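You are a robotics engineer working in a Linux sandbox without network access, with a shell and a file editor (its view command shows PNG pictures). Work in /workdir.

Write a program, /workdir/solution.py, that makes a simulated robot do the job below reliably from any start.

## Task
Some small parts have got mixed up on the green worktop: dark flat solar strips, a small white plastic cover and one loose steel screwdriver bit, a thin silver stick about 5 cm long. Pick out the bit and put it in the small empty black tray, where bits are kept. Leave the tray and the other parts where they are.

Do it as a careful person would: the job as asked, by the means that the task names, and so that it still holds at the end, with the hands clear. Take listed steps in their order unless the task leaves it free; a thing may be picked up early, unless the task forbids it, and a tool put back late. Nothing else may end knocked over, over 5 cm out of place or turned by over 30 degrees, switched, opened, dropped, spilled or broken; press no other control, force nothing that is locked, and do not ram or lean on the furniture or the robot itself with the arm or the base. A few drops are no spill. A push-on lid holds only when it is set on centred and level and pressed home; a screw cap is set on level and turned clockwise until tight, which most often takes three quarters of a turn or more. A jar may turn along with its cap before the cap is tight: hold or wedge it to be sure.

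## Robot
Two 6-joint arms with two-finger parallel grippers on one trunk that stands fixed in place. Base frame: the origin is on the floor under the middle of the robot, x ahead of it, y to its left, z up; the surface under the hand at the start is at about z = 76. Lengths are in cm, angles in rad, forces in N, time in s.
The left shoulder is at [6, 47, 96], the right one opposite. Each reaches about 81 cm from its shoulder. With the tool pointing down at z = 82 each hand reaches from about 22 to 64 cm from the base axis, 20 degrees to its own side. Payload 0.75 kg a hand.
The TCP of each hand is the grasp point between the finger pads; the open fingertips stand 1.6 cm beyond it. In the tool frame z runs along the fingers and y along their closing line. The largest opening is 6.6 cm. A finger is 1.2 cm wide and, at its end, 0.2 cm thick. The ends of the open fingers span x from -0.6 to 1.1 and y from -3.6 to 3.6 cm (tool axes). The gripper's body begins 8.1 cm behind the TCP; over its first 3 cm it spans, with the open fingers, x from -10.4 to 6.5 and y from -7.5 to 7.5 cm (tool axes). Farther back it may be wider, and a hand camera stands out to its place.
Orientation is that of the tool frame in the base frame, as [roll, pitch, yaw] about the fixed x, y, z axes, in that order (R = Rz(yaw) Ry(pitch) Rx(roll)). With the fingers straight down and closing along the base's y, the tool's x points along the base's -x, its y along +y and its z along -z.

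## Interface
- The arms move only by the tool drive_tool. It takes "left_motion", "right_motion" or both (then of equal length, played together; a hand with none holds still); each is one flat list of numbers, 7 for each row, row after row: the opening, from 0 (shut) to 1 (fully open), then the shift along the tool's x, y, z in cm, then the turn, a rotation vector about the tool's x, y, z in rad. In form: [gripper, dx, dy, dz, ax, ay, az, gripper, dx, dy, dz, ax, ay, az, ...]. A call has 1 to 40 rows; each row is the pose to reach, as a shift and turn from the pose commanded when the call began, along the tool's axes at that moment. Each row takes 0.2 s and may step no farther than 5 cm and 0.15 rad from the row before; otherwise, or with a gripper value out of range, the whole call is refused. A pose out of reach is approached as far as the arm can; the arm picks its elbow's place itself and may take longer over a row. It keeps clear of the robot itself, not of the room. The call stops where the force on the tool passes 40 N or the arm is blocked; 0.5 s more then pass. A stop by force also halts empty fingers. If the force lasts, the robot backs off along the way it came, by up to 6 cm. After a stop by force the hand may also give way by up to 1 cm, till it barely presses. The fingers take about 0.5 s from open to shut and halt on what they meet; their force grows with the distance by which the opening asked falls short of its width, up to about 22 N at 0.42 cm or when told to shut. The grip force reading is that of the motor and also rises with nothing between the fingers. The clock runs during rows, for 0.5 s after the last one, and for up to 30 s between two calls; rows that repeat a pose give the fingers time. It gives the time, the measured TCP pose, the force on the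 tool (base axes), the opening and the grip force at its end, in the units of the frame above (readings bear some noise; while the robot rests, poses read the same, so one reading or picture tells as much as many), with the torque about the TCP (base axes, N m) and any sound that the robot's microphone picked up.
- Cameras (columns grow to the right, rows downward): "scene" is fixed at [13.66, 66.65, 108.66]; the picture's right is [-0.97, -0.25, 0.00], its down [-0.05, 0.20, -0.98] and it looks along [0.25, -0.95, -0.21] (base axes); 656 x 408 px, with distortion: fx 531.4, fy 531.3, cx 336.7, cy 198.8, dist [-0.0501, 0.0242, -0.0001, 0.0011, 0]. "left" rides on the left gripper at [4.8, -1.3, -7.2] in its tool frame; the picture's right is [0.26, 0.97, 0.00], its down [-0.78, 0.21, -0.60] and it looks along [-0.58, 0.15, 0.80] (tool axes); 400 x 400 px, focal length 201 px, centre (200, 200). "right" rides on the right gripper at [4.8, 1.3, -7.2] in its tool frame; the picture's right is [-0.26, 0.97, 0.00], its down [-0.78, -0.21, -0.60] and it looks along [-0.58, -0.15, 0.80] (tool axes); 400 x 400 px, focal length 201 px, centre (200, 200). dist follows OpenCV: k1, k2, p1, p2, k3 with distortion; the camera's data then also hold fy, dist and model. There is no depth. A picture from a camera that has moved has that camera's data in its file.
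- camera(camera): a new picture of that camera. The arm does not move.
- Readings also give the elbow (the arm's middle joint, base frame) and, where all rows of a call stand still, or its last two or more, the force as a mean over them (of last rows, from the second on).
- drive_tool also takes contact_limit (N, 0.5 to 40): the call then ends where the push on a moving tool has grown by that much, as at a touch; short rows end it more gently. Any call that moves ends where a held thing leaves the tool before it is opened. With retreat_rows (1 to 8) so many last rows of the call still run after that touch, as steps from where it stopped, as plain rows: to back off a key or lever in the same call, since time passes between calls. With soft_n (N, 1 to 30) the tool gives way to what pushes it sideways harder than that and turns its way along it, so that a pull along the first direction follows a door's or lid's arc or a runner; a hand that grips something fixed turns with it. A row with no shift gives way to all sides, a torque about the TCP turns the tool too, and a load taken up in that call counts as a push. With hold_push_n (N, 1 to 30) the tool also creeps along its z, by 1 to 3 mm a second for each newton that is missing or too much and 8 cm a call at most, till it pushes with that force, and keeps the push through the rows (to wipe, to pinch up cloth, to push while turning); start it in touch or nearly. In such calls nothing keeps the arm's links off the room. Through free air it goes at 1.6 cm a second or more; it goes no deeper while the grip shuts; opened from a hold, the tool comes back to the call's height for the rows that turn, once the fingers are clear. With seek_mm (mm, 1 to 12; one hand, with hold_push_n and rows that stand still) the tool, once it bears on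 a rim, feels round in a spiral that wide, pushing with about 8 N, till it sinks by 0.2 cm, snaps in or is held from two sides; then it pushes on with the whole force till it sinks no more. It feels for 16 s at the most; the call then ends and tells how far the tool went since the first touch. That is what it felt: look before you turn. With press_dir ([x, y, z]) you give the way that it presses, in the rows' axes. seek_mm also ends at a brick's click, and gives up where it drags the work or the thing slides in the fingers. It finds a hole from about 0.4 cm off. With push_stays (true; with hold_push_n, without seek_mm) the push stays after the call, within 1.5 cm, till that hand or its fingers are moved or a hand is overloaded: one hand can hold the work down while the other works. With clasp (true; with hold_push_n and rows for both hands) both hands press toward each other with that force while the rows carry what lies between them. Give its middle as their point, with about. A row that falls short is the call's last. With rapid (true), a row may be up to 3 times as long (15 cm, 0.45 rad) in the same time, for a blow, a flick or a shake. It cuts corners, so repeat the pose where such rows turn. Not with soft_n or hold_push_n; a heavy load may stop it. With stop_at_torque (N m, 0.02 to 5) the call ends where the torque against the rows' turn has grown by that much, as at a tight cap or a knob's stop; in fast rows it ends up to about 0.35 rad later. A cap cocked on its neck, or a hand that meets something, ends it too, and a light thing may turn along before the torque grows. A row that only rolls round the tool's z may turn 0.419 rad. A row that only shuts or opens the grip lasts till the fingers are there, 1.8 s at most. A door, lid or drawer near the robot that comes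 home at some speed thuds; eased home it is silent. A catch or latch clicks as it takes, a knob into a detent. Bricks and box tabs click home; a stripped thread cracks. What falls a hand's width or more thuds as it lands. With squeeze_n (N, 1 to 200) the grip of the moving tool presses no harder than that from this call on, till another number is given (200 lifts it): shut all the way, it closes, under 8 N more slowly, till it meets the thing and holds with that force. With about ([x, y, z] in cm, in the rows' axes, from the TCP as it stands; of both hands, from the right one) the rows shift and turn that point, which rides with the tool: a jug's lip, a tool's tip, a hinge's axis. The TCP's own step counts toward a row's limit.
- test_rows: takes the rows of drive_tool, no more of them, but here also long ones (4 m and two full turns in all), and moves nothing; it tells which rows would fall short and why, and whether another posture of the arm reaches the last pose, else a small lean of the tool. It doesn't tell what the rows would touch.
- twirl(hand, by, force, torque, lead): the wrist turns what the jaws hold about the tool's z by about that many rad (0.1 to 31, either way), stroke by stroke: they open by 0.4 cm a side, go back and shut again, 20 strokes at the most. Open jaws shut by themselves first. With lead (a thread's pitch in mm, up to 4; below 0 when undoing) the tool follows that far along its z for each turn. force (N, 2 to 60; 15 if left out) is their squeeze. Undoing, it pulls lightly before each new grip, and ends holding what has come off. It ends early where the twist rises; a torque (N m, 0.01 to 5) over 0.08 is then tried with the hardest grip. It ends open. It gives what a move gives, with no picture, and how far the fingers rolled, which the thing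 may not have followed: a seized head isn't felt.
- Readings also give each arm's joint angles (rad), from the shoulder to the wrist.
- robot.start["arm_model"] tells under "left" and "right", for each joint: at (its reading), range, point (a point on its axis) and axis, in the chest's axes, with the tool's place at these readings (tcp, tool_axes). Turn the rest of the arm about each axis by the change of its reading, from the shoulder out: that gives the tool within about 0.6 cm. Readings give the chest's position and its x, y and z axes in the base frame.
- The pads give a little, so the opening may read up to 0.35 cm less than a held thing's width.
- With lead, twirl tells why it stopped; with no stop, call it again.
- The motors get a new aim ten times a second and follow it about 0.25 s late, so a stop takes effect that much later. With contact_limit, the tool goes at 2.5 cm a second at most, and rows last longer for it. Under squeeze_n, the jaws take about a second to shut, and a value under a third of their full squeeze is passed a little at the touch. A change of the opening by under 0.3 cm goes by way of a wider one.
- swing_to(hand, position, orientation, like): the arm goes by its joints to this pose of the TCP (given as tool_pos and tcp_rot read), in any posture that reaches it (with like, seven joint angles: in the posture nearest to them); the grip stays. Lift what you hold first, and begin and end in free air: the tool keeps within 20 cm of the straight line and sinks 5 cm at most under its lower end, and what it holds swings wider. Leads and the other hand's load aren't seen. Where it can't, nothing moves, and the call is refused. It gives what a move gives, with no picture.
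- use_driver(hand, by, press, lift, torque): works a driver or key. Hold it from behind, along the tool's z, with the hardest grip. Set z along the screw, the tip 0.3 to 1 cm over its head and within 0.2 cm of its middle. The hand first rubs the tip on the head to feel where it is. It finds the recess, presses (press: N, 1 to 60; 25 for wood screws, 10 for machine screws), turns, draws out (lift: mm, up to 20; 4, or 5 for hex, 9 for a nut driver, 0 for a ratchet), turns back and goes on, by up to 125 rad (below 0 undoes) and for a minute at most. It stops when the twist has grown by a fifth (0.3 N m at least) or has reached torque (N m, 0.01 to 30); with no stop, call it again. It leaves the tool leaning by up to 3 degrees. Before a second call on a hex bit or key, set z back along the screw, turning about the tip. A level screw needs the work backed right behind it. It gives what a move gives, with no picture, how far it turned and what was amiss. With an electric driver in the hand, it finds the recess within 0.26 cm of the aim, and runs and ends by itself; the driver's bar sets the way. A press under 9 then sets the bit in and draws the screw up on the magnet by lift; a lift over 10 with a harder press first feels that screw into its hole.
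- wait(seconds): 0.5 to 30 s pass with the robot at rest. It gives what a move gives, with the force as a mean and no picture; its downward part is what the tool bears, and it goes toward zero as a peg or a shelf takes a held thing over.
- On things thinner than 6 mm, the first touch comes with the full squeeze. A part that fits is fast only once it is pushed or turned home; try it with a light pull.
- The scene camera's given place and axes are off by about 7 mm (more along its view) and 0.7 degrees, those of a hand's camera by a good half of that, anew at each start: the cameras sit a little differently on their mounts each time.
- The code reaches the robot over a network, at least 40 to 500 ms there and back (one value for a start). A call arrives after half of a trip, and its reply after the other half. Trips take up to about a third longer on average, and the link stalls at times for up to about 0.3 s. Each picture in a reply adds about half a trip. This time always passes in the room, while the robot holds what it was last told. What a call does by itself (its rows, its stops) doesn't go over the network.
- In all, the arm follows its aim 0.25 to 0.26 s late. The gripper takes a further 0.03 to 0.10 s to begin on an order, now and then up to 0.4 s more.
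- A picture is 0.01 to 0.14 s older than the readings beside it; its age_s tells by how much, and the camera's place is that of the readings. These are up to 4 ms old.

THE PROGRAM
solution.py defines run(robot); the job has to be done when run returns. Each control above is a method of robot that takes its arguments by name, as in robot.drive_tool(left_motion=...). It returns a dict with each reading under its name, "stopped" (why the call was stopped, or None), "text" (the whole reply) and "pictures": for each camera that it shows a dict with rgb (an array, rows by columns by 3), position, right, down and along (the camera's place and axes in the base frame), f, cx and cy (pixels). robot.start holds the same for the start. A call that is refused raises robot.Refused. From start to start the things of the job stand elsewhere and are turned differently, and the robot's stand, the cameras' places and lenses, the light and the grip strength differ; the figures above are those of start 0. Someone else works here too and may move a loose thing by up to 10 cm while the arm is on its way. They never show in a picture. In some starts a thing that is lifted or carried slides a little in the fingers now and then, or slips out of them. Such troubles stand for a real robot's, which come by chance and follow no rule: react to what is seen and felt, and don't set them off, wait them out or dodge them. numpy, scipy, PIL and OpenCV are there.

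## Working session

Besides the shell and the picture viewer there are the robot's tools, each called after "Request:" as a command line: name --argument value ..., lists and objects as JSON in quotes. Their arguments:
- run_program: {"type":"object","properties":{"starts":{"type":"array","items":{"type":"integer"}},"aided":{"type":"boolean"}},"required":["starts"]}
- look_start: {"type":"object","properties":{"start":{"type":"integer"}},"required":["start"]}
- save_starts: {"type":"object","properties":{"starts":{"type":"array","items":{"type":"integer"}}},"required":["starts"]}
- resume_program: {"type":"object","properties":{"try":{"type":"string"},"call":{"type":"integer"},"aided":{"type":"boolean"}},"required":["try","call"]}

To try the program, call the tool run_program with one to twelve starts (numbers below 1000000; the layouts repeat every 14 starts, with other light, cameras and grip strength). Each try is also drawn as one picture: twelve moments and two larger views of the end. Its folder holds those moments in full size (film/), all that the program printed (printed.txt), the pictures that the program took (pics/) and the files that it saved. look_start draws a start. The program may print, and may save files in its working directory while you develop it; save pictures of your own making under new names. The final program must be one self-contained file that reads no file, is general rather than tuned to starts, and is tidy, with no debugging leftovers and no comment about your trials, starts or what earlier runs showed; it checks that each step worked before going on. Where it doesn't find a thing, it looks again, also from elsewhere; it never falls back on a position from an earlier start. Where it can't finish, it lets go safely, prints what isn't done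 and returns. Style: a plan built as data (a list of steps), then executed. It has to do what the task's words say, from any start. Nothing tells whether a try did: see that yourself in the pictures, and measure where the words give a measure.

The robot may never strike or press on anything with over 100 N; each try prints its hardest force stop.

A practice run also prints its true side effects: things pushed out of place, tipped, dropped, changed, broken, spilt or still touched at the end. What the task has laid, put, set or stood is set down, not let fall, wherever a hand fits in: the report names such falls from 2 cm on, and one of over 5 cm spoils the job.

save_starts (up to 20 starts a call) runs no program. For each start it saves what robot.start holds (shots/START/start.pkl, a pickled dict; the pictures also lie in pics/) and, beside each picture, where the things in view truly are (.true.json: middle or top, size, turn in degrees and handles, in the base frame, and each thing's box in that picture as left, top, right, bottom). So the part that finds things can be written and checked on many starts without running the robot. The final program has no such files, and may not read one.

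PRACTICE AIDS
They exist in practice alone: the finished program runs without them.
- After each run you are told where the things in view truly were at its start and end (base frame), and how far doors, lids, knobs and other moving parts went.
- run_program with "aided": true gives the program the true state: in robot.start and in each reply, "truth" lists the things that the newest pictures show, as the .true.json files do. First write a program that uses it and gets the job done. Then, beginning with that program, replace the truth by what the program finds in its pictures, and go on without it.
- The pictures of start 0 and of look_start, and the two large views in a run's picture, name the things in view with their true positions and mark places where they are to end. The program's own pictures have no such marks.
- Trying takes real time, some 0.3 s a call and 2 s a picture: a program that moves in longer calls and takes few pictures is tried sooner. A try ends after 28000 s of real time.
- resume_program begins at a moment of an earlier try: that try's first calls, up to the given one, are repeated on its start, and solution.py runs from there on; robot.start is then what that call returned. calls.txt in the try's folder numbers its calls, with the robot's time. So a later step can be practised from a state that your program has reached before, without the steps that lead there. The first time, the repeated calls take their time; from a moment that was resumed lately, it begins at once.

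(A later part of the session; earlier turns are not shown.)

View /workdir/runs/002_start0/film.png

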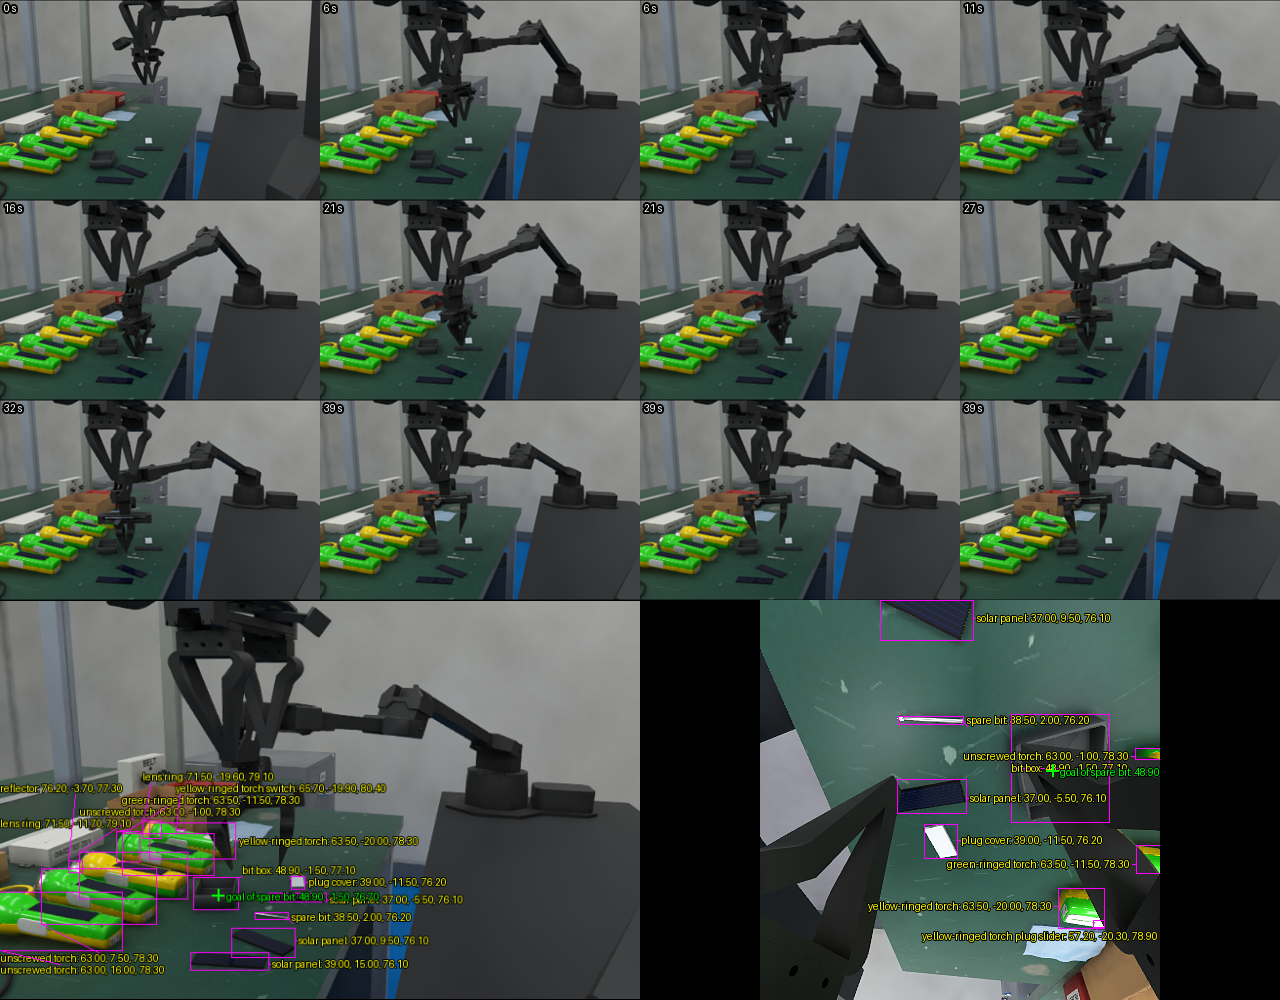

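```bash
cd /workdir; python3 - <<'E'
import pickle,numpy as np
L=pickle.load(open('runs/002_start0/log.pkl','rb'))
for tag,r in L:
    extra=[l for l in r['text'].split('\n') if not l.startswith(('left_','right_','chest','time_s'))]
    p=np.array(r['right_tool_pos'])
    print(tag,r['right_joint angles'],p,np.hypot(*(p[:2]-[6,-47])).round(1),r.get('right_mean force'),extra,[t['centre'] for t in r['truth'] if t['name']=='bit box'])
E
```

```text
park [0.794, 0.466, 0.0, 1.218, 0.0, 1.471, 0.794] [ 39.88 -12.53  96.75] 48.3 [-7.19, -7.77, -4.34] ["left joints allow a turn about the tool's z of: [3.665, -2.443]"] [[46.3, 6.8, 77.1]]
hi [0.958, 1.011, 0.0, 0.232, -0.002, 1.897, 0.956] [38.81 -0.35 96.61] 57.0 None ['right hand out of reach, approached as far as the arm can: row 5 (row 5: the arm is stretched; short by 2.4 cm and 0.0 rad)', "right joints allow a turn about the tool's z of: [2.094, -4.014]"] [[46.3, 6.8, 77.1]]
88 [0.958, 0.92, 0.0, 0.738, -0.002, 1.513, 0.958] [38.66 -0.59 86.79] 56.8 [18.36, 25.59, -0.37] ["right joints allow a turn about the tool's z of: [2.094, -4.014]"] [[46.3, 6.8, 77.1]]
83 [0.958, 0.918, 0.0, 0.836, -0.002, 1.375, 0.96] [38.91 -0.21 84.06] 57.2 [3.98, 5.05, 4.81] ["right joints allow a turn about the tool's z of: [2.094, -4.014]"] [[46.3, 6.8, 77.1]]
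80 [0.958, 0.948, 0.0, 0.874, -0.002, 1.306, 0.962] [38.9  -0.23 81.21] 57.2 [2.67, 3.39, 5.18] ["right joints allow a turn about the tool's z of: [2.094, -4.014]"] [[48.8, -1.3, 77.1]]
79 [0.958, 0.963, 0.0, 0.881, -0.002, 1.283, 0.962] [38.91 -0.25 80.08] 57.2 [2.73, 3.34, 5.2] ["right joints allow a turn about the tool's z of: [2.094, -4.014]"] [[48.9, -1.5, 77.1]]
78.5 [0.958, 0.974, 0.0, 0.883, -0.003, 1.272, 0.962] [38.9  -0.21 79.55] 57.2 [1.27, 0.97, 5.12] ["right joints allow a turn about the tool's z of: [2.094, -4.014]"] [[48.9, -1.5, 77.1]]
78 [0.96, 0.983, 0.0, 0.885, -0.003, 1.26, 0.962] [38.89 -0.16 78.99] 57.2 [2.24, 2.34, 4.65] ["right joints allow a turn about the tool's z of: [2.094, -4.014]"] [[48.9, -1.5, 77.1]]
77.5 [0.96, 0.993, 0.0, 0.885, -0.003, 1.253, 0.962] [38.86 -0.19 78.36] 57.2 [-0.75, -2.16, 4.82] ["right joints allow a turn about the tool's z of: [2.094, -4.014]"] [[48.9, -1.5, 77.1]]
77 [0.96, 1.002, 0.0, 0.885, -0.003, 1.244, 0.962] [38.84 -0.19 77.86] 57.2 [0.33, 0.51, 4.78] ["right joints allow a turn about the tool's z of: [2.094, -4.014]"] [[48.9, -1.5, 77.1]]
76.5 [0.96, 1.007, 0.0, 0.888, -0.003, 1.234, 0.962] [38.87 -0.14 77.44] 57.2 [3.01, 3.85, 5.18] ["right joints allow a turn about the tool's z of: [2.094, -4.014]"] [[48.9, -1.5, 77.1]]
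76 [0.96, 1.009, 0.0, 0.888, -0.003, 1.23, 0.962] [38.88 -0.15 77.34] 57.2 [-6.28, -8.57, 9.36] ["right joints allow a turn about the tool's z of: [2.094, -4.014]"] [[48.9, -1.5, 77.1]]
shut [0.956, 1.011, 0.0, 0.888, -0.007, 1.236, 0.965] [38.98 -0.4  77.25] 57.1 [-3.06, -5.58, 12.44] ["right joints allow a turn about the tool's z of: [2.094, -4.014]"] [[48.9, -1.5, 77.1]]
lift [0.96, 0.967, 0.0, 0.88, -0.005, 1.328, 0.963] [38.35 -0.97 79.96] 56.3 [0.8, 0.99, -8.03] ["right joints allow a turn about the tool's z of: [2.094, -4.014]"] [[48.9, -1.5, 77.1]]
carry [0.942, 1.229, 0.0, 0.267, -0.003, 1.634, 0.941] [41.64  1.82 82.76] 60.4 None ['right hand out of reach, approached as far as the arm can: row 2 (row 2: joint 2 at its end (1 is at the shoulder); short by 1.3 cm and 0.0 rad)', "right joints allow a turn about the tool's z of: [2.094, -3.84]"] [[48.9, -1.5, 77.1]]
turn [0.939, 1.222, 0.0, 0.36, 0.0, 1.59, 2.173] [41.18  1.14 80.39] 59.6 [1.96, 3.36, -5.55] ["right joints allow a turn about the tool's z of: [0.873, -5.236]"] [[48.9, -1.5, 77.1]]
80 [0.939, 1.21, 0.0, 0.436, 0.0, 1.522, 2.173] [41.19  1.07 78.86] 59.6 [15.98, 22.19, -3.24] ["right joints allow a turn about the tool's z of: [0.873, -5.236]"] [[48.9, -1.5, 77.1]]
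79 [0.939, 1.21, 0.0, 0.442, 0.0, 1.503, 2.173] [41.37  1.29 78.73] 59.9 [7.14, 9.79, 0.51] ["right joints allow a turn about the tool's z of: [0.873, -5.236]"] [[48.9, -1.5, 77.1]]
78.5 [0.939, 1.208, 0.0, 0.445, 0.0, 1.492, 2.175] [41.45  1.37 78.61] 60.0 [3.61, 5.01, 1.76] ["right joints allow a turn about the tool's z of: [0.873, -5.236]"] [[48.9, -1.5, 77.1]]
78 [0.939, 1.21, 0.0, 0.445, 0.0, 1.487, 2.175] [41.51  1.48 78.6 ] 60.1 [-5.63, -8.07, 3.82] ["right joints allow a turn about the tool's z of: [0.873, -5.236]"] [[48.9, -1.5, 77.1]]
77.5 [0.939, 1.21, 0.0, 0.447, 0.0, 1.475, 2.175] [41.64  1.61 78.54] 60.3 [1.25, 1.83, 4.79] ["right joints allow a turn about the tool's z of: [0.873, -5.236]"] [[48.9, -1.5, 77.1]]
77 [0.939, 1.208, 0.0, 0.471, 0.0, 1.454, 2.175] [41.58  1.49 77.87] 60.1 [4.2, 5.84, 4.21] ["right joints allow a turn about the tool's z of: [0.873, -5.236]"] [[48.9, -1.5, 77.1]]
open [0.937, 1.211, 0.0, 0.469, 0.0, 1.456, 2.175] [41.54  1.46 77.72] 60.1 [-9.99, -13.01, 3.33] ["right joints allow a turn about the tool's z of: [0.873, -5.236]"] [[48.9, -1.5, 77.1]]
up [0.939, 1.197, 0.0, 0.23, 0.0, 1.709, 2.173] [41.4   1.31 85.72] 59.9 None ['right hand out of reach, approached as far as the arm can: row 4 (row 4: joint 2 at its end (1 is at the shoulder); short by 2.7 cm and 0.0 rad)', "right joints allow a turn about the tool's z of: [0.873, -5.236]"] [[48.9, -1.5, 77.1]]
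wide [0.939, 1.227, 0.0, 0.227, -0.005, 1.714, 2.173] [41.27  0.95 84.  ] 59.5 [0.59, 0.61, -0.34] ["right joints allow a turn about the tool's z of: [0.873, -5.236]"] [[48.9, -1.5, 77.1]]
```

```bash
cd /workdir; cat > kin.py <<'E'
import numpy as np, pickle
from scipy.spatial.transform import Rotation as Rot
def rv(v): return Rot.from_rotvec(v).as_matrix()
def logR(R): return Rot.from_matrix(R).as_rotvec()
def down(yaw,pitch=0,roll=0): return Rot.from_euler('ZXY',[yaw,roll,-pitch]).as_matrix()@np.diag([-1.,1,-1])
class Chain:
    def __init__(s,start,h):
        m=start['arm_model'][h];s.idx=[i for i,a in enumerate(m['axis']) if np.linalg.norm(a)>.5]
        c=np.array(start['chest position'])
        s.at=np.array(m['at'])[s.idx];s.pt=np.array(m['point'])[s.idx]+c
        s.ax=np.array(m['axis'])[s.idx];s.ax/=np.linalg.norm(s.ax,axis=1)[:,None]
        s.rng=np.array(m['range'])[s.idx];s.p0=np.array(m['tcp'])+c
        s.R0=Rot.from_matrix(np.array(m['tool_axes']).T).as_matrix()
    def fk(s,q):
        R=np.eye(3);t=np.zeros(3);A=[];P=[]
        for a,p,d in zip(s.ax,s.pt,q-s.at):
            A.append(R@a);P.append(R@p+t);Q=rv(a*d);t=t+R@(p-Q@p);R=R@Q
        p=R@s.p0+t;A=np.array(A)
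        return p,R@s.R0,np.vstack([np.cross(A,p-np.array(P)).T,A.T])
    def ik(s,p,R,q):
        q=q.copy()
        for _ in range(40):
            p1,R1,J=s.fk(q);e=np.r_[p-p1,logR(R@R1.T)]
            if np.abs(e).max()<1e-4:break
            d=np.linalg.solve(J,e);q+=d*min(1,.3/np.abs(d).max())
        return q
E
cat kin.py > solution.py; cat >> solution.py <<'E'
LOG=[]
def rot(r,h): return Rot.from_euler('xyz',r[h+'_tcp_rot']).as_matrix()
class Arm:
    def __init__(s,robot,h):
        s.robot=robot;s.h=h;s.r=robot.start;s.g=1.;s.c=Chain(robot.start,h)
    def log(s,tag,r):
        h=s.h;s.r=r
        q=np.array(r[h+'_joint angles'])[s.c.idx];qc=s.c.ik(s.p,s.R,q)
        extra=[l for l in r['text'].split('\n') if not l.startswith(('left','right_','right joints','chest','time_s'))]
        print(tag,'t',r['time_s'],'cmd',s.p.round(1),'err',(r[h+'_tool_pos']-s.p).round(2),'dq',((q-qc)*1000).round(0),'F',r.get(h+'_mean force'),'w',r[h+'_grip_width'],r[h+'_grip_force'],r['stopped'],extra)
        LOG.append(dict(tag=tag,h=h,r=r,p=s.p,R=s.R,q=q,qc=qc))
    def swing(s,p,R,tag=''):
        s.p=np.array(p,float);s.R=R
        r=s.robot.swing_to(hand=s.h,position=list(map(float,p)),orientation=list(Rot.from_matrix(R).as_euler('xyz')),like=s.r[s.h+'_joint angles'])
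        s.log(tag,r)
    def go(s,p=None,R=None,g=None,step=2.,hold=2,tag='',**kw):
        p=s.p if p is None else np.array(p,float);R=s.R if R is None else R
        g=s.g if g is None else g
        d=s.R.T@(p-s.p);w=Rot.from_matrix(s.R.T@R).as_rotvec()
        n=int(max(1,np.ceil(np.linalg.norm(d)/step),np.ceil(np.linalg.norm(w)/.1)))
        rows=[]
        for k in list(range(1,n+1))+[n]*hold: rows+=[g,*(d*k/n),*(w*k/n)]
        r=s.robot.drive_tool(**{s.h+'_motion':[float(x) for x in rows]},**kw)
        s.p,s.R,s.g=p,R,g
        s.log(tag,r)
        return r
    def pic(s,tag,cam=None):
        r=s.robot.camera(camera=cam or s.h);LOG.append(dict(tag=tag,h=s.h,r=r,pic=cam or s.h));s.r=r
    def truth(s,n): return [t for t in s.r['truth'] if t['name']==n][0]
def run(robot):
    T={t['name']:t for t in robot.start['truth']}
    b=np.array(T['spare bit']['centre']);t=np.array(T['bit box']['centre'])
    h='left' if b[1]>0 else 'right';o='right' if h=='left' else 'left';sg=1 if h=='left' else -1
    a=Arm(robot,h);l=Arm(robot,o)
    l.swing([32,-sg*26,100],down(0,.3),'park');l.pic('survey')
    a.swing([38,sg*8,96],down(0,.3),'survey');a.pic('survey')
    D=down(0,.15)
    a.go([b[0],b[1],88],D,tag='88');a.pic('88')
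    a.go([b[0],b[1],83],D,g=.4,tag='83');a.pic('83')
    a.go([b[0],b[1]+1,83],tag='y+');a.go([b[0],b[1],83],tag='y-');a.go([b[0]+1,b[1],83],tag='x+');a.go([b[0],b[1],83],tag='x-');a.pic('83b')
    b=np.array(a.truth('spare bit')['centre'])
    a.go([b[0],b[1],79],tag='79');a.pic('79')
    for z in (78,77.5,77,76.5,76,75.6):
        a.go([b[0],b[1],z],D,tag=str(z))
    a.pic('touch')
    a.go(g=0,hold=5,tag='shut');a.pic('shut')
    a.go([b[0],b[1],84],tag='lift',step=1.5);a.pic('lift');a.pic('lift','scene')
    t=np.array([x for x in a.r['truth'] if x['name']=='bit box'][0]['centre']) if any(x['name']=='bit box' for x in a.r['truth']) else t
    yaw=(np.radians(T['bit box']['yaw'])+np.pi/2)%np.pi-np.pi/2
    u=t[:2]-[6,47*sg];d=np.linalg.norm(u);u/=d
    lean=np.arcsin(max(0,d-56)/20)
    R=rv(lean*np.array([u[1],-u[0],0]))@down(yaw*.7)
    a.go([t[0],t[1],84],R,tag='carry');a.pic('carry')
    a.go([t[0],t[1],80],tag='80');a.pic('80')
    for z in (79,78,77.5,77,76.5,76):
        a.go([t[0],t[1],z],tag=str(z))
    a.pic('in')
    a.go(g=.2,hold=4,tag='open');a.pic('open')
    a.go([t[0],t[1],86],tag='up');a.pic('up')
    a.go([t[0],t[1],90],down(0,.45),g=1,hold=4,tag='wide');a.pic('wide')
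    pickle.dump(LOG,open('log.pkl','wb'))
E
```

```text
(no output)
```

Request:
run_program --starts '[1,2,3]' --aided true

```text
start 1: the program ran to its end; ended at 45 s after 44 calls; force stops 1, the hardest at 49 N; side effects: none; picture: runs/003_start1/film.png
truly, at the start (base frame, cm): spare bit middle [33.5, 2.0, 76.2], turned -90.0 degrees; bit box middle [41.7, 0.9, 77.1], turned -8.0 degrees; plug cover middle [34.0, -11.5, 76.2], turned -70.0 degrees; yellow-ringed torch plug slider middle [52.2, -20.3, 78.9], slid to 0.0 (shut 0.0, open 1.6); solar panel middle [34.0, 15.0, 76.1], turned 10.0 degrees; solar panel middle [32.0, 9.5, 76.1], turned -20.0 degrees; solar panel middle [32.0, -5.5, 76.1], turned 15.0 degrees; green-ringed torch middle [58.5, -11.5, 78.3], turned -92.0 degrees; yellow-ringed torch middle [58.5, -20.0, 78.3], turned 93.0 degrees; yellow-ringed torch switch middle [60.7, -19.9, 80.4], slid to -0.0 (shut 0.0, open 0.5); unscrewed torch middle [58.0, -1.0, 78.3], turned -89.0 degrees; unscrewed torch middle [58.0, 16.0, 78.3], turned -86.0 degrees; unscrewed torch middle [58.0, 7.5, 78.3], turned -94.0 degrees; lens ring middle [66.5, -19.6, 79.1], turned 93.0 degrees; lens ring middle [66.5, -11.7, 79.1], turned -92.0 degrees; wiping cloth middle [55.8, -36.5, 76.1], its own corners [[48.8, -29.9, 76.1], [49.6, -42.5, 76.3], [62.0, -42.8, 76.4], [61.4, -30.2, 76.2]], 100% lying open
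truly, at the end (base frame, cm): spare bit middle [42.0, 0.4, 76.6], turned -95.0 degrees; bit box middle [41.7, 0.9, 77.1], turned -8.0 degrees; solar panel middle [32.0, -5.5, 76.1], turned 15.0 degrees; solar panel middle [32.0, 9.5, 76.1], turned -20.0 degrees; plug cover middle [34.0, -11.5, 76.2], turned -70.0 degrees; unscrewed torch middle [58.0, -1.0, 78.3], turned -89.0 degrees; unscrewed torch middle [58.0, 7.5, 78.3], turned -94.0 degrees; solar panel middle [34.0, 15.0, 76.1], turned 10.0 degrees; green-ringed torch middle [58.5, -11.5, 78.3], turned -92.0 degrees; unscrewed torch middle [58.0, 16.0, 78.3], turned -86.0 degrees; yellow-ringed torch plug slider middle [52.2, -20.3, 78.9], slid to 0.0 (shut 0.0, open 1.6); yellow-ringed torch middle [58.5, -20.0, 78.3], turned 93.0 degrees; yellow-ringed torch switch middle [60.7, -19.9, 80.4], slid to -0.0 (shut 0.0, open 0.5); lens ring middle [66.5, -11.7, 79.1], turned -92.0 degrees; reflector middle [71.2, -3.7, 77.3], turned 68.0 degrees; reflector middle [72.8, 1.5, 77.3], turned 68.0 degrees
truly, parts that move: yellow-ringed torch plug slider slides from 0 (shut) to 16 (open) mm: 0 at the start, 0 to 0 on the way, 0 at the end; yellow-ringed torch switch slides from 0 (shut) to 5 (open) mm: -0 at the start, -0 to -0 on the way, -0 at the end
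0.38  1.99] dq [  5. -35.  -6.  -7.  25.  -0.] F [-10.61, 17.06, 33.9] w 2.08 0.0 stopped in row 1 (left hand): the force on the tool passed its limit at 49 N (the readings are from after the stop); the commanded pose is now the measured one ['stops so far: 1, the hardest at 49 N', 'stopped in row 1 (left hand): the force on the tool passed its limit at 49 N (the readings are from after the stop); the commanded pose is now the measured one']
lift t 25.7 cmd [33.5  2.  84. ] err [-0.21  0.53  0.25] dq [  3.   2. -11. -10.  47.  -2.] F [-0.08, -0.12, -8.51] w 0.22 33.1 None ['stops so far: 1, the hardest at 49 N']
carry t 28.2 cmd [41.7  0.9 84. ] err [-0.15  0.05  2.52] dq [  4. -36. -16. -10.  46.   7.] F [-15.96, 19.93, -0.94] w 0.22 33.3 None ['stops so far: 1, the hardest at 49 N']
80 t 29.9 cmd [41.7  0.9 80. ] err [ 0.06 -0.21  3.02] dq [  4. -44. -17. -10.  48.   7.] F [1.72, -3.3, 5.52] w 0.22 33.3 None ['stops so far: 1, the hardest at 49 N']
79 t 31.4 cmd [41.7  0.9 79. ] err [ 0.1  -0.21  3.  ] dq [  4. -45. -13. -10.  45.   7.] F [1.74, -3.52, 5.26] w 0.22 33.0 None ['stops so far: 1, the hardest at 49 N']
78 t 32.6 cmd [41.7  0.9 78. ] err [ 0.1  -0.16  3.07] dq [  3. -50.  -7. -10.  42.   6.] F [1.65, -3.88, 5.2] w 0.22 33.0 None ['stops so far: 1, the hardest at 49 N']
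77.5 t 33.9 cmd [41.7  0.9 77.5] err [ 0.13 -0.18  2.97] dq [  3. -49.  -8. -10.  42.   6.] F [-0.1, -1.41, 4.73] w 0.22 33.4 None ['stops so far: 1, the hardest at 49 N']
77 t 35.1 cmd [41.7  0.9 77. ] err [ 0.15 -0.14  2.91] dq [  3. -49.  -5. -10.  40.   6.] F [0.03, -0.89, 5.06] w 0.22 33.1 None ['stops so far: 1, the hardest at 49 N']
76.5 t 36.4 cmd [41.7  0.9 76.5] err [ 0.16 -0.14  2.95] dq [  3. -49.  -5. -10.  42.   6.] F [-1.84, 1.1, 4.66] w 0.22 33.6 None ['stops so far: 1, the hardest at 49 N']
76 t 37.6 cmd [41.7  0.9 76. ] err [ 0.17 -0.14  2.92] dq [  3. -49.  -4. -10.  41.   6.] F [-1.05, 0.21, 4.97] w 0.22 32.5 None ['stops so far: 1, the hardest at 49 N']
open t 40.1 cmd [41.7  0.9 76. ] err [ 0.21 -0.22  2.85] dq [  3. -49.  -4. -10.  36.   6.] F [7.16, -9.3, 0.62] w 1.34 0.1 None ['stops so far: 1, the hardest at 49 N']
up t 42.4 cmd [41.7  0.9 86. ] err [-0.27  0.4  -0.01] dq [  1.  12. -26.  -6.  52.   2.] F [-0.3, -0.44, -8.22] w 1.34 0.1 None ['stops so far: 1, the hardest at 49 N']
wide t 44.9 cmd [41.7  0.9 90. ] err [-0.01  0.23  0.38] dq [ -1.  14. -39.   6.  53. -22.] F [11.52, -18.8, -2.54] w 6.56 0.1 None ['stops so far: 1, the hardest at 49 N']

start 2: the program ran to its end; ended at 44 s after 44 calls; force stops 1, the hardest at 52 N; side effects: none; picture: runs/003_start2/film.png
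truly, at the start (base frame, cm): spare bit middle [38.5, -3.0, 76.2], turned -90.0 degrees; bit box middle [46.5, -7.7, 77.1], turned 105.0 degrees; solar panel middle [37.0, 4.5, 76.1], turned -20.0 degrees; solar panel middle [39.0, 10.0, 76.1], turned 10.0 degrees; solar panel middle [37.0, -10.5, 76.1], turned 15.0 degrees; plug cover middle [39.0, -16.5, 76.2], turned -70.0 degrees; unscrewed torch middle [63.0, 2.5, 78.3], turned -94.0 degrees; unscrewed torch middle [63.0, 11.0, 78.3], turned -86.0 degrees; unscrewed torch middle [63.0, -6.0, 78.3], turned -89.0 degrees; green-ringed torch middle [63.5, -16.5, 78.3], turned -92.0 degrees; yellow-ringed torch plug slider middle [57.2, -25.3, 78.9], slid to 0.0 (shut 0.0, open 1.6)
truly, at the end (base frame, cm): spare bit middle [46.2, -7.3, 76.6], turned -144.0 degrees; bit box middle [46.5, -7.7, 77.1], turned 105.0 degrees; solar panel middle [37.0, -10.5, 76.1], turned 15.0 degrees; plug cover middle [39.0, -16.5, 76.2], turned -70.0 degrees; unscrewed torch middle [63.0, -6.0, 78.3], turned -89.0 degrees; solar panel middle [37.0, 4.5, 76.1], turned -20.0 degrees; green-ringed torch middle [63.5, -16.5, 78.3], turned -92.0 degrees; unscrewed torch middle [63.0, 2.5, 78.3], turned -94.0 degrees; yellow-ringed torch plug slider middle [57.2, -25.3, 78.9], slid to 0.0 (shut 0.0, open 1.6); solar panel middle [39.0, 10.0, 76.1], turned 10.0 degrees; yellow-ringed torch middle [63.5, -25.0, 78.3], turned 93.0 degrees; unscrewed torch middle [63.0, 11.0, 78.3], turned -86.0 degrees; yellow-ringed torch switch middle [65.7, -24.9, 80.4], slid to -0.0 (shut 0.0, open 0.5); lens ring middle [71.5, -16.7, 79.1], turned -92.0 degrees; lens ring middle [71.5, -24.6, 79.1], turned 93.0 degrees; reflector middle [76.2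, -8.7, 77.3], turned 68.0 degrees
truly, parts that move: yellow-ringed torch plug slider slides from 0 (shut) to 16 (open) mm: 0 at the start, 0 to 0 on the way, 0 at the end; yellow-ringed torch switch slides from 0 (shut) to 5 (open) mm: -0 at the start, -0 to -0 on the way, -0 at the end; torch plug slider slides from 0 (shut) to 16 (open) mm: 0 at the start, 0 to 0 on the way, 0 at the end
[38.5 -3.  75.6] err [ 0.   -0.03  2.18] dq [  1. -44.   9.  -2.  33.  -2.] F [-10.37, -12.4, 36.63] w 2.58 0.0 stopped in row 1 (right hand): the force on the tool passed its limit at 52 N (the readings are from after the stop); the commanded pose is now the measured one ['stops so far: 1, the hardest at 52 N', 'stopped in row 1 (right hand): the force on the tool passed its limit at 52 N (the readings are from after the stop); the commanded pose is now the measured one']
lift t 24.2 cmd [38.5 -3.  84. ] err [-0.25 -0.56  0.35] dq [  1.  -1. -12.  -7.  50.  -1.] F [0.38, -0.3, -8.79] w 0.24 26.1 None ['stops so far: 1, the hardest at 52 N']
carry t 27.4 cmd [46.5 -7.7 84. ] err [-0.05 -0.09  2.62] dq [ -0. -40. -12.  -1.  43.  -5.] F [-20.25, -19.68, -1.3] w 0.24 25.6 None ['stops so far: 1, the hardest at 52 N']
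80 t 28.9 cmd [46.5 -7.7 80. ] err [0.17 0.13 3.2 ] dq [ -0. -52. -10.  -1.  41.  -4.] F [4.47, 3.91, 5.25] w 0.24 25.9 None ['stops so far: 1, the hardest at 52 N']
79 t 30.1 cmd [46.5 -7.7 79. ] err [0.18 0.15 3.14] dq [ -0. -53.  -7.  -1.  40.  -4.] F [3.8, 3.78, 5.54] w 0.24 25.6 None ['stops so far: 1, the hardest at 52 N']
78 t 31.3 cmd [46.5 -7.7 78. ] err [0.17 0.13 3.17] dq [ -0. -55.  -1.  -1.  39.  -4.] F [4.22, 4.13, 5.48] w 0.24 25.7 None ['stops so far: 1, the hardest at 52 N']
77.5 t 32.5 cmd [46.5 -7.7 77.5] err [0.16 0.13 3.14] dq [ -0. -56.   2.  -1.  35.  -4.] F [4.3, 4.32, 5.23] w 0.24 26.5 None ['stops so far: 1, the hardest at 52 N']
77 t 33.6 cmd [46.5 -7.7 77. ] err [0.13 0.12 3.14] dq [ -0. -60.   8.  -1.  33.  -4.] F [3.63, 4.38, 5.18] w 0.24 26.3 None ['stops so far: 1, the hardest at 52 N']
76.5 t 34.8 cmd [46.5 -7.7 76.5] err [0.08 0.03 3.01] dq [ -0. -57.   8.  -1.  37.  -4.] F [-4.11, -3.8, 4.13] w 0.24 26.2 None ['stops so far: 1, the hardest at 52 N']
76 t 36.0 cmd [46.5 -7.7 76. ] err [0.06 0.01 2.88] dq [ -0. -54.   6.  -1.  39.  -4.] F [-10.49, -9.17, 4.29] w 0.24 26.2 None ['stops so far: 1, the hardest at 52 N']
open t 37.9 cmd [46.5 -7.7 76. ] err [0.1  0.04 2.83] dq [ -0. -54.   8.  -1.  34.  -4.] F [-1.91, -1.33, 4.05] w 1.34 0.1 None ['stops so far: 1, the hardest at 52 N']
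up t 40.0 cmd [46.5 -7.7 86. ] err [-0.43 -0.47  0.01] dq [-0.  2. -5. -1. 37. -4.] F [-1.4, -1.63, -8.26] w 1.34 0.0 None ['stops so far: 1, the hardest at 52 N']
wide t 43.7 cmd [46.5 -7.7 90. ] err [-0.04 -0.07  0.72] dq [ -0.   3. -34.  18.  50. -21.] F [14.53, 17.42, -2.45] w 6.56 0.2 None ['stops so far: 1, the hardest at 52 N']

start 3: the program ran to its end; ended at 44 s after 44 calls; force stops 1, the hardest at 50 N; side effects: none; picture: runs/003_start3/film.png
truly, at the start (base frame, cm): spare bit middle [38.5, 7.0, 76.2], turned -90.0 degrees; bit box middle [48.4, 14.7, 77.1], turned 9.0 degrees; solar panel middle [37.0, -0.5, 76.1], turned 15.0 degrees; plug cover middle [39.0, -6.5, 76.2], turned -70.0 degrees; solar panel middle [39.0, 20.0, 76.1], turned 10.0 degrees; solar panel middle [37.0, 14.5, 76.1], turned -20.0 degrees; yellow-ringed torch plug slider middle [57.2, -15.3, 78.9], slid to 0.0 (shut 0.0, open 1.6); green-ringed torch middle [63.5, -6.5, 78.3], turned -92.0 degrees; unscrewed torch middle [63.0, 4.0, 78.3], turned -89.0 degrees; unscrewed torch middle [63.0, 21.0, 78.3], turned -86.0 degrees; yellow-ringed torch middle [63.5, -15.0, 78.3], turned 93.0 degrees; unscrewed torch middle [63.0, 12.5, 78.3], turned -94.0 degrees; yellow-ringed torch switch middle [65.7, -14.9, 80.4], slid to -0.0 (shut 0.0, open 0.5); lens ring middle [71.5, -6.7, 79.1], turned -92.0 degrees; lens ring middle [71.5, -14.6, 79.1], turned 93.0 degrees; wiping cloth middle [60.8, -31.5, 76.1], its own corners [[53.8, -24.9, 76.1], [54.6, -37.5, 76.3], [67.0, -37.8, 76.4], [66.4, -25.2, 76.2]], 100% lying open
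truly, at the end (base frame, cm): spare bit middle [48.1, 14.3, 76.6], turned -83.0 degrees; bit box middle [48.4, 14.7, 77.1], turned 9.0 degrees; solar panel middle [39.0, 20.0, 76.1], turned 10.0 degrees; solar panel middle [37.0, 14.5, 76.1], turned -20.0 degrees; unscrewed torch middle [63.0, 12.5, 78.3], turned -94.0 degrees; unscrewed torch middle [63.0, 21.0, 78.3], turned -86.0 degrees; unscrewed torch middle [63.0, 4.0, 78.3], turned -89.0 degrees; solar panel middle [37.0, -0.5, 76.1], turned 15.0 degrees; plug cover middle [39.0, -6.5, 76.2], turned -70.0 degrees; green-ringed torch middle [63.5, -6.5, 78.3], turned -92.0 degrees; yellow-ringed torch plug slider middle [57.2, -15.3, 78.9], slid to 0.0 (shut 0.0, open 1.6); lens ring middle [78.5, 13.0, 76.7], turned -90.0 degrees; reflector middle [77.8, 6.5, 77.3], turned 68.0 degrees; lens ring middle [78.5, 20.5, 76.7], turned -90.0 degrees; yellow-ringed torch middle [63.5, -15.0, 78.3], turned 93.0 degrees; yellow-ringed torch switch middle [65.7, -14.9, 80.4], slid to -0.0 (shut 0.0, open 0.5)
truly, parts that move: yellow-ringed torch plug slider slides from 0 (shut) to 16 (open) mm: 0 at the start, 0 to 0 on the way, 0 at the end; yellow-ringed torch switch slides from 0 (shut) to 5 (open) mm: -0 at the start, -0 to -0 on the way, -0 at the end
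ngs are from after the stop); the commanded pose is now the measured one ['stops so far: 1, the hardest at 50 N', 'stopped in row 3 (left hand): the force on the tool passed its limit at 50 N (the readings are from after the stop); the commanded pose is now the measured one']
shut t 23.1 cmd [38.5  7.  75.6] err [0.09 0.07 2.18] dq [ -1. -44.   1.   4.  41. -15.] F [2.09, -3.16, 1.13] w 0.23 33.1 None ['stops so far: 1, the hardest at 50 N']
lift t 25.4 cmd [38.5  7.  84. ] err [-0.19  0.52  0.53] dq [ -3.  -6. -11.   1.  48.  -9.] F [-0.86, 2.14, -8.24] w 0.23 32.6 None ['stops so far: 1, the hardest at 50 N']
carry t 28.1 cmd [48.4 14.7 84. ] err [-0.23  0.05  2.57] dq [  2. -43. -11.  -3.  48.  -1.] F [-17.4, 13.23, -1.14] w 0.23 33.0 None ['stops so far: 1, the hardest at 50 N']
80 t 29.9 cmd [48.4 14.7 80. ] err [ 0.06 -0.17  3.05] dq [  2. -47. -18.  -3.  54.  -1.] F [3.67, -3.4, 5.64] w 0.23 33.0 None ['stops so far: 1, the hardest at 50 N']
79 t 31.2 cmd [48.4 14.7 79. ] err [ 0.11 -0.18  3.  ] dq [  2. -48. -15.  -3.  53.  -1.] F [3.55, -3.63, 5.45] w 0.23 32.5 None ['stops so far: 1, the hardest at 50 N']
78 t 32.4 cmd [48.4 14.7 78. ] err [ 0.15 -0.21  2.94] dq [  2. -46. -16.  -3.  55.  -1.] F [1.27, -1.73, 5.08] w 0.23 32.7 None ['stops so far: 1, the hardest at 50 N']
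77.5 t 33.6 cmd [48.4 14.7 77.5] err [ 0.14 -0.21  2.92] dq [  2. -48. -15.  -3.  53.  -1.] F [2.13, -2.03, 4.77] w 0.23 32.2 None ['stops so far: 1, the hardest at 50 N']
77 t 34.8 cmd [48.4 14.7 77. ] err [ 0.17 -0.22  3.07] dq [  2. -50. -13.  -3.  54.  -1.] F [3.92, -3.71, 5.23] w 0.23 33.0 None ['stops so far: 1, the hardest at 50 N']
76.5 t 36.0 cmd [48.4 14.7 76.5] err [ 0.16 -0.2   2.92] dq [  2. -49. -14.  -3.  53.  -1.] F [0.8, -0.83, 4.86] w 0.23 33.0 None ['stops so far: 1, the hardest at 50 N']
76 t 37.2 cmd [48.4 14.7 76. ] err [ 0.17 -0.23  3.02] dq [  2. -51.  -9.  -3.  51.  -1.] F [2.25, -2.21, 4.67] w 0.23 32.4 None ['stops so far: 1, the hardest at 50 N']
open t 39.6 cmd [48.4 14.7 76. ] err [ 0.18 -0.23  3.01] dq [  2. -51. -11.  -3.  51.  -1.] F [-5.5, 4.05, -0.42] w 1.33 0.1 None ['stops so far: 1, the hardest at 50 N']
up t 41.7 cmd [48.4 14.7 86. ] err [-0.35  0.17  0.33] dq [ -0.   5. -23.   1.  48.  -4.] F [-2.26, 1.15, -7.87] w 1.33 0.1 None ['stops so far: 1, the hardest at 50 N']
wide t 44.3 cmd [48.4 14.7 90. ] err [-0.09  0.22  1.  ] dq [ -3.  -9. -28.  24.  53. -36.] F [14.92, -13.8, -1.04] w 6.55 0.1 None ['stops so far: 1, the hardest at 50 N']
```

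```bash
cd /workdir; for s in 1 2 3; do head -n 18 runs/003_start$s/printed.txt | cut -c1-190; echo; done
cat > sheet.py <<'E'
import pickle,sys,cv2,numpy as np
L=pickle.load(open(sys.argv[1]+'/log.pkl','rb'))
ims=[]
for e in L:
    if e.get('pic') in('left','right'):
        im=cv2.cvtColor(e['r']['pictures'][e['pic']]['rgb'],cv2.COLOR_RGB2BGR).copy();cv2.putText(im,e['tag'],(5,390),0,.7,(0,255,255),2);ims.append(im)
while len(ims)%5: ims.append(ims[0]*0)
cv2.imwrite('pics/sheet.png',np.vstack([np.hstack(ims[k:k+5]) for k in range(0,len(ims),5)]))
E
python3 sheet.py runs/003_start2
```

```text
park t 1.5 cmd [ 32. -26. 100.] err [ 0.04  0.05 -1.  ] dq [-3. 31. -1.  7.  5. -5.] F None w 6.59 0.1 None []
survey t 2.9 cmd [38.  8. 96.] err [-0.26  0.5  -0.65] dq [-2.  1. 14.  5.  9. -0.] F None w 6.59 0.0 None []
88 t 5.3 cmd [33.5  2.  88. ] err [-0.06  0.44 -0.63] dq [-2.  6. 13. -3.  1.  2.] F [-9.04, 17.19, 0.37] w 6.59 0.1 None []
83 t 7.2 cmd [33.5  2.  83. ] err [ 0.06  0.1  -0.17] dq [-2.  6. -6.  2.  8.  1.] F [2.24, -2.58, 4.93] w 2.59 0.0 None []
y+ t 8.7 cmd [33.5  3.  83. ] err [-0.41  0.37 -1.78] dq [ 3. 35. -1.  2.  3.  6.] F [6.44, -13.17, -1.24] w 2.59 0.0 None []
y- t 9.9 cmd [33.5  2.  83. ] err [-0.06  0.53 -0.73] dq [-4.  6. 13.  1. -0.  1.] F [-7.68, 15.69, 0.67] w 2.59 0.1 None []
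x+ t 11.2 cmd [34.5  2.  83. ] err [-0.34  0.34 -0.63] dq [ 3.  4. 15. -2. -2.  7.] F [-10.13, 17.18, 1.38] w 2.59 0.0 None []
x- t 12.5 cmd [33.5  2.  83. ] err [ 0.    0.37 -1.02] dq [-4. 20. -1.  1.  3. -1.] F [4.87, -7.44, 2.38] w 2.59 0.1 None []
79 t 14.3 cmd [33.5  2.  79. ] err [ 0.03  0.24 -0.25] dq [-2.  4.  1.  2.  6.  1.] F [1.72, -2.26, 5.14] w 2.59 0.0 None []
78 t 15.8 cmd [33.5  2.  78. ] err [ 0.01  0.24 -0.24] dq [-2.  4. -1. -0.  6.  2.] F [1.6, -1.8, 5.38] w 2.59 0.1 None []
77.5 t 17.1 cmd [33.5  2.  77.5] err [0.03 0.17 0.07] dq [-2. -2. -2. -1.  9.  0.] F [0.89, -1.94, 10.45] w 2.62 0.9 None []
77 t 18.3 cmd [33.5  2.  77. ] err [0.04 0.14 0.57] dq [ -2. -12.  -3.   0.  18.   0.] F [-4.1, 6.86, 15.79] w 2.69 2.8 None []
76.5 t 19.6 cmd [33.5  2.  76.5] err [0.03 0.11 1.08] dq [ -0. -21.  -3.   0.  26.  -2.] F [-6.7, 11.23, 21.95] w 2.75 5.2 None []
76 t 20.8 cmd [33.5  2.  76. ] err [0.04 0.08 1.57] dq [ -0. -31.  -1.  -3.  34.  -1.] F [-4.63, 6.93, 28.68] w 2.82 7.6 None []
75.6 t 22.1 cmd [33.5  2.  75.6] err [0.05 0.05 1.95] dq [ -0. -39.  -1.  -2.  39.  -2.] F [-10.61, 15.8, 33.53] w 2.88 8.7 None []
shut t 23.2 cmd [33.5  2.  75.6] err [ 0.11 -0.38  1.99] dq [  5. -35.  -6.  -7.  25.  -0.] F [-10.61, 17.06, 33.9] w 2.08 0.0 stopped in row 1 (left hand): the force on the tool passed its 
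lift t 25.7 cmd [33.5  2.  84. ] err [-0.21  0.53  0.25] dq [  3.   2. -11. -10.  47.  -2.] F [-0.08, -0.12, -8.51] w 0.22 33.1 None ['stops so far: 1, the hardest at 49 N']
carry t 28.2 cmd [41.7  0.9 84. ] err [-0.15  0.05  2.52] dq [  4. -36. -16. -10.  46.   7.] F [-15.96, 19.93, -0.94] w 0.22 33.3 None ['stops so far: 1, the hardest at 49 N']

park t 1.7 cmd [ 32.  26. 100.] err [ 0.   -0.24 -0.8 ] dq [ 3. 31. -8.  5.  8.  1.] F None w 6.6 0.0 None []
survey t 3.1 cmd [38. -8. 96.] err [-0.27  0.08 -0.11] dq [ 5.  4. -2.  3. 11.  2.] F None w 6.6 0.1 None []
88 t 5.2 cmd [38.5 -3.  88. ] err [-0.28 -0.36 -0.74] dq [ 1.  4. 17. -2.  0.  3.] F [-12.8, -18.8, -1.06] w 6.6 0.0 None []
83 t 6.9 cmd [38.5 -3.  83. ] err [-0.1   0.07 -0.23] dq [ 1.  8. -7.  4.  8. -6.] F [2.64, 4.08, 5.1] w 2.6 0.0 None []
y+ t 8.2 cmd [38.5 -2.  83. ] err [-0.11 -0.32 -0.74] dq [-2.  9.  7.  3. -0. -5.] F [-12.59, -20.21, 1.1] w 2.6 0.1 None []
y- t 9.3 cmd [38.5 -3.  83. ] err [-0.38 -0.31 -2.03] dq [ 1. 41. -7.  4.  6.  1.] F [9.72, 15.67, -1.28] w 2.6 0.0 None []
x+ t 10.5 cmd [39.5 -3.  83. ] err [-0.37 -0.39 -1.42] dq [ 1. 20. 12.  1. -5.  3.] F [-9.85, -13.66, -1.6] w 2.6 0.0 None []
x- t 11.7 cmd [38.5 -3.  83. ] err [-0.26 -0.53 -2.15] dq [-3. 41. -0.  4.  3. -4.] F [11.92, 16.64, -1.96] w 2.6 0.0 None []
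79 t 13.4 cmd [38.5 -3.  79. ] err [-0.09 -0.21 -0.31] dq [-3.  2.  7.  4. -2. -4.] F [2.99, 4.08, 5.45] w 2.6 0.2 None []
78 t 14.6 cmd [38.5 -3.  78. ] err [-0.05 -0.2  -0.26] dq [-3.  3.  5.  3. -1. -4.] F [2.86, 3.53, 7.07] w 2.6 0.1 None []
77.5 t 15.8 cmd [38.5 -3.  77.5] err [-0.04 -0.16  0.23] dq [-1. -6.  4. -0.  6. -2.] F [2.33, 3.05, 13.4] w 2.67 2.1 None []
77 t 17.0 cmd [38.5 -3.  77. ] err [-0.03 -0.12  0.73] dq [ -1. -15.   6.   1.  14.  -3.] F [-1.07, -0.89, 18.74] w 2.74 3.4 None []
76.5 t 18.2 cmd [38.5 -3.  76.5] err [-0.03 -0.09  1.24] dq [ -1. -25.   3.   2.  21.  -5.] F [-9.71, -13.3, 23.7] w 2.81 5.5 None []
76 t 19.3 cmd [38.5 -3.  76. ] err [-0.03 -0.02  1.75] dq [  1. -34.   3.   2.  29.  -6.] F [-9.25, -11.57, 29.61] w 2.87 7.1 None []
75.6 t 21.0 cmd [38.5 -3.  75.6] err [-0.02  0.01  2.15] dq [  1. -42.   6.   0.  35.  -4.] F [-9.56, -10.87, 34.35] w 2.92 8.4 None []
shut t 21.9 cmd [38.5 -3.  75.6] err [ 0.   -0.03  2.18] dq [  1. -44.   9.  -2.  33.  -2.] F [-10.37, -12.4, 36.63] w 2.58 0.0 stopped in row 1 (right hand): the force on the tool passed it
lift t 24.2 cmd [38.5 -3.  84. ] err [-0.25 -0.56  0.35] dq [  1.  -1. -12.  -7.  50.  -1.] F [0.38, -0.3, -8.79] w 0.24 26.1 None ['stops so far: 1, the hardest at 52 N']
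carry t 27.4 cmd [46.5 -7.7 84. ] err [-0.05 -0.09  2.62] dq [ -0. -40. -12.  -1.  43.  -5.] F [-20.25, -19.68, -1.3] w 0.24 25.6 None ['stops so far: 1, the hardest at 52 N']

park t 2.0 cmd [ 32. -26. 100.] err [-0.05  0.16 -0.94] dq [-1. 27. -1. 10.  2. -5.] F None w 6.61 0.0 None []
survey t 3.3 cmd [38.  8. 96.] err [-0.28  0.56 -0.73] dq [-5. -0. 20. 10.  3. -7.] F None w 6.61 0.1 None []
88 t 5.5 cmd [38.5  7.  88. ] err [-0.51  0.34 -0.77] dq [ 6.  4. 19. -4. -2.  6.] F [-9.99, 11.93, 1.22] w 6.61 0.1 None []
83 t 7.2 cmd [38.5  7.  83. ] err [-0.26 -0.03 -0.36] dq [ 6.  7. -1. -0.  4. -1.] F [2.14, -3.57, 5.14] w 2.61 0.0 None []
y+ t 8.6 cmd [38.5  8.  83. ] err [-0.44  0.26 -1.58] dq [ 4. 31. -1. -1.  5.  4.] F [7.55, -11.12, -0.5] w 2.61 0.1 None []
y- t 9.8 cmd [38.5  7.  83. ] err [-0.23  0.52 -0.82] dq [-1.  7. 16. -2. -5. -3.] F [-8.94, 13.16, 0.66] w 2.61 0.0 None []
x+ t 11.0 cmd [39.5  7.  83. ] err [-0.41  0.3  -0.68] dq [ 3.  5. 16. -2. -4.  2.] F [-12.02, 15.1, 0.88] w 2.61 0.1 None []
x- t 12.2 cmd [38.5  7.  83. ] err [-0.09  0.4  -1.17] dq [-3. 24. -3.  1.  6. -5.] F [7.19, -8.83, 1.22] w 2.61 0.1 None []
79 t 13.9 cmd [38.5  7.  79. ] err [-0.02  0.2  -0.26] dq [-3.  6. -1.  2.  5. -5.] F [2.96, -3.78, 4.96] w 2.61 0.0 None []
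78 t 15.3 cmd [38.5  7.  78. ] err [-0.02  0.19 -0.23] dq [-1.  5. -1.  2.  5. -4.] F [2.69, -2.64, 6.63] w 2.58 0.0 None []
77.5 t 16.5 cmd [38.5  7.  77.5] err [-0.01  0.16  0.26] dq [-1. -5. -2.  2. 13. -4.] F [-0.61, 0.83, 13.67] w 2.52 0.0 None []
77 t 17.7 cmd [38.5  7.  77. ] err [-0.02  0.12  0.76] dq [ -1. -14.  -1.   1.  20.  -6.] F [-2.19, 3.08, 20.45] w 2.46 0.0 None []
76.5 t 18.9 cmd [38.5  7.  76.5] err [-0.02  0.11  1.26] dq [ -1. -24.  -1.   2.  28.  -8.] F [-4.86, 5.62, 27.67] w 2.46 0.1 None []
76 t 20.1 cmd [38.5  7.  76. ] err [-0.01  0.11  1.75] dq [ -0. -34.   1.   0.  36.  -8.] F [-5.95, 6.91, 34.22] w 2.46 0.0 None []
75.6 t 21.1 cmd [38.5  7.  75.6] err [-0.02  0.15  2.18] dq [ -1. -44.   1.   3.  46. -15.] F [-8.18, 9.8, 37.91] w 2.81 0.0 stopped in row 3 (left hand): the force on the tool passed its li
shut t 23.1 cmd [38.5  7.  75.6] err [0.09 0.07 2.18] dq [ -1. -44.   1.   4.  41. -15.] F [2.09, -3.16, 1.13] w 0.23 33.1 None ['stops so far: 1, the hardest at 50 N']
lift t 25.4 cmd [38.5  7.  84. ] err [-0.19  0.52  0.53] dq [ -3.  -6. -11.   1.  48.  -9.] F [-0.86, 2.14, -8.24] w 0.23 32.6 None ['stops so far: 1, the hardest at 50 N']
carry t 28.1 cmd [48.4 14.7 84. ] err [-0.23  0.05  2.57] dq [  2. -43. -11.  -3.  48.  -1.] F [-17.4, 13.23, -1.14] w 0.23 33.0 None ['stops so far: 1, the hardest at 50 N']
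```

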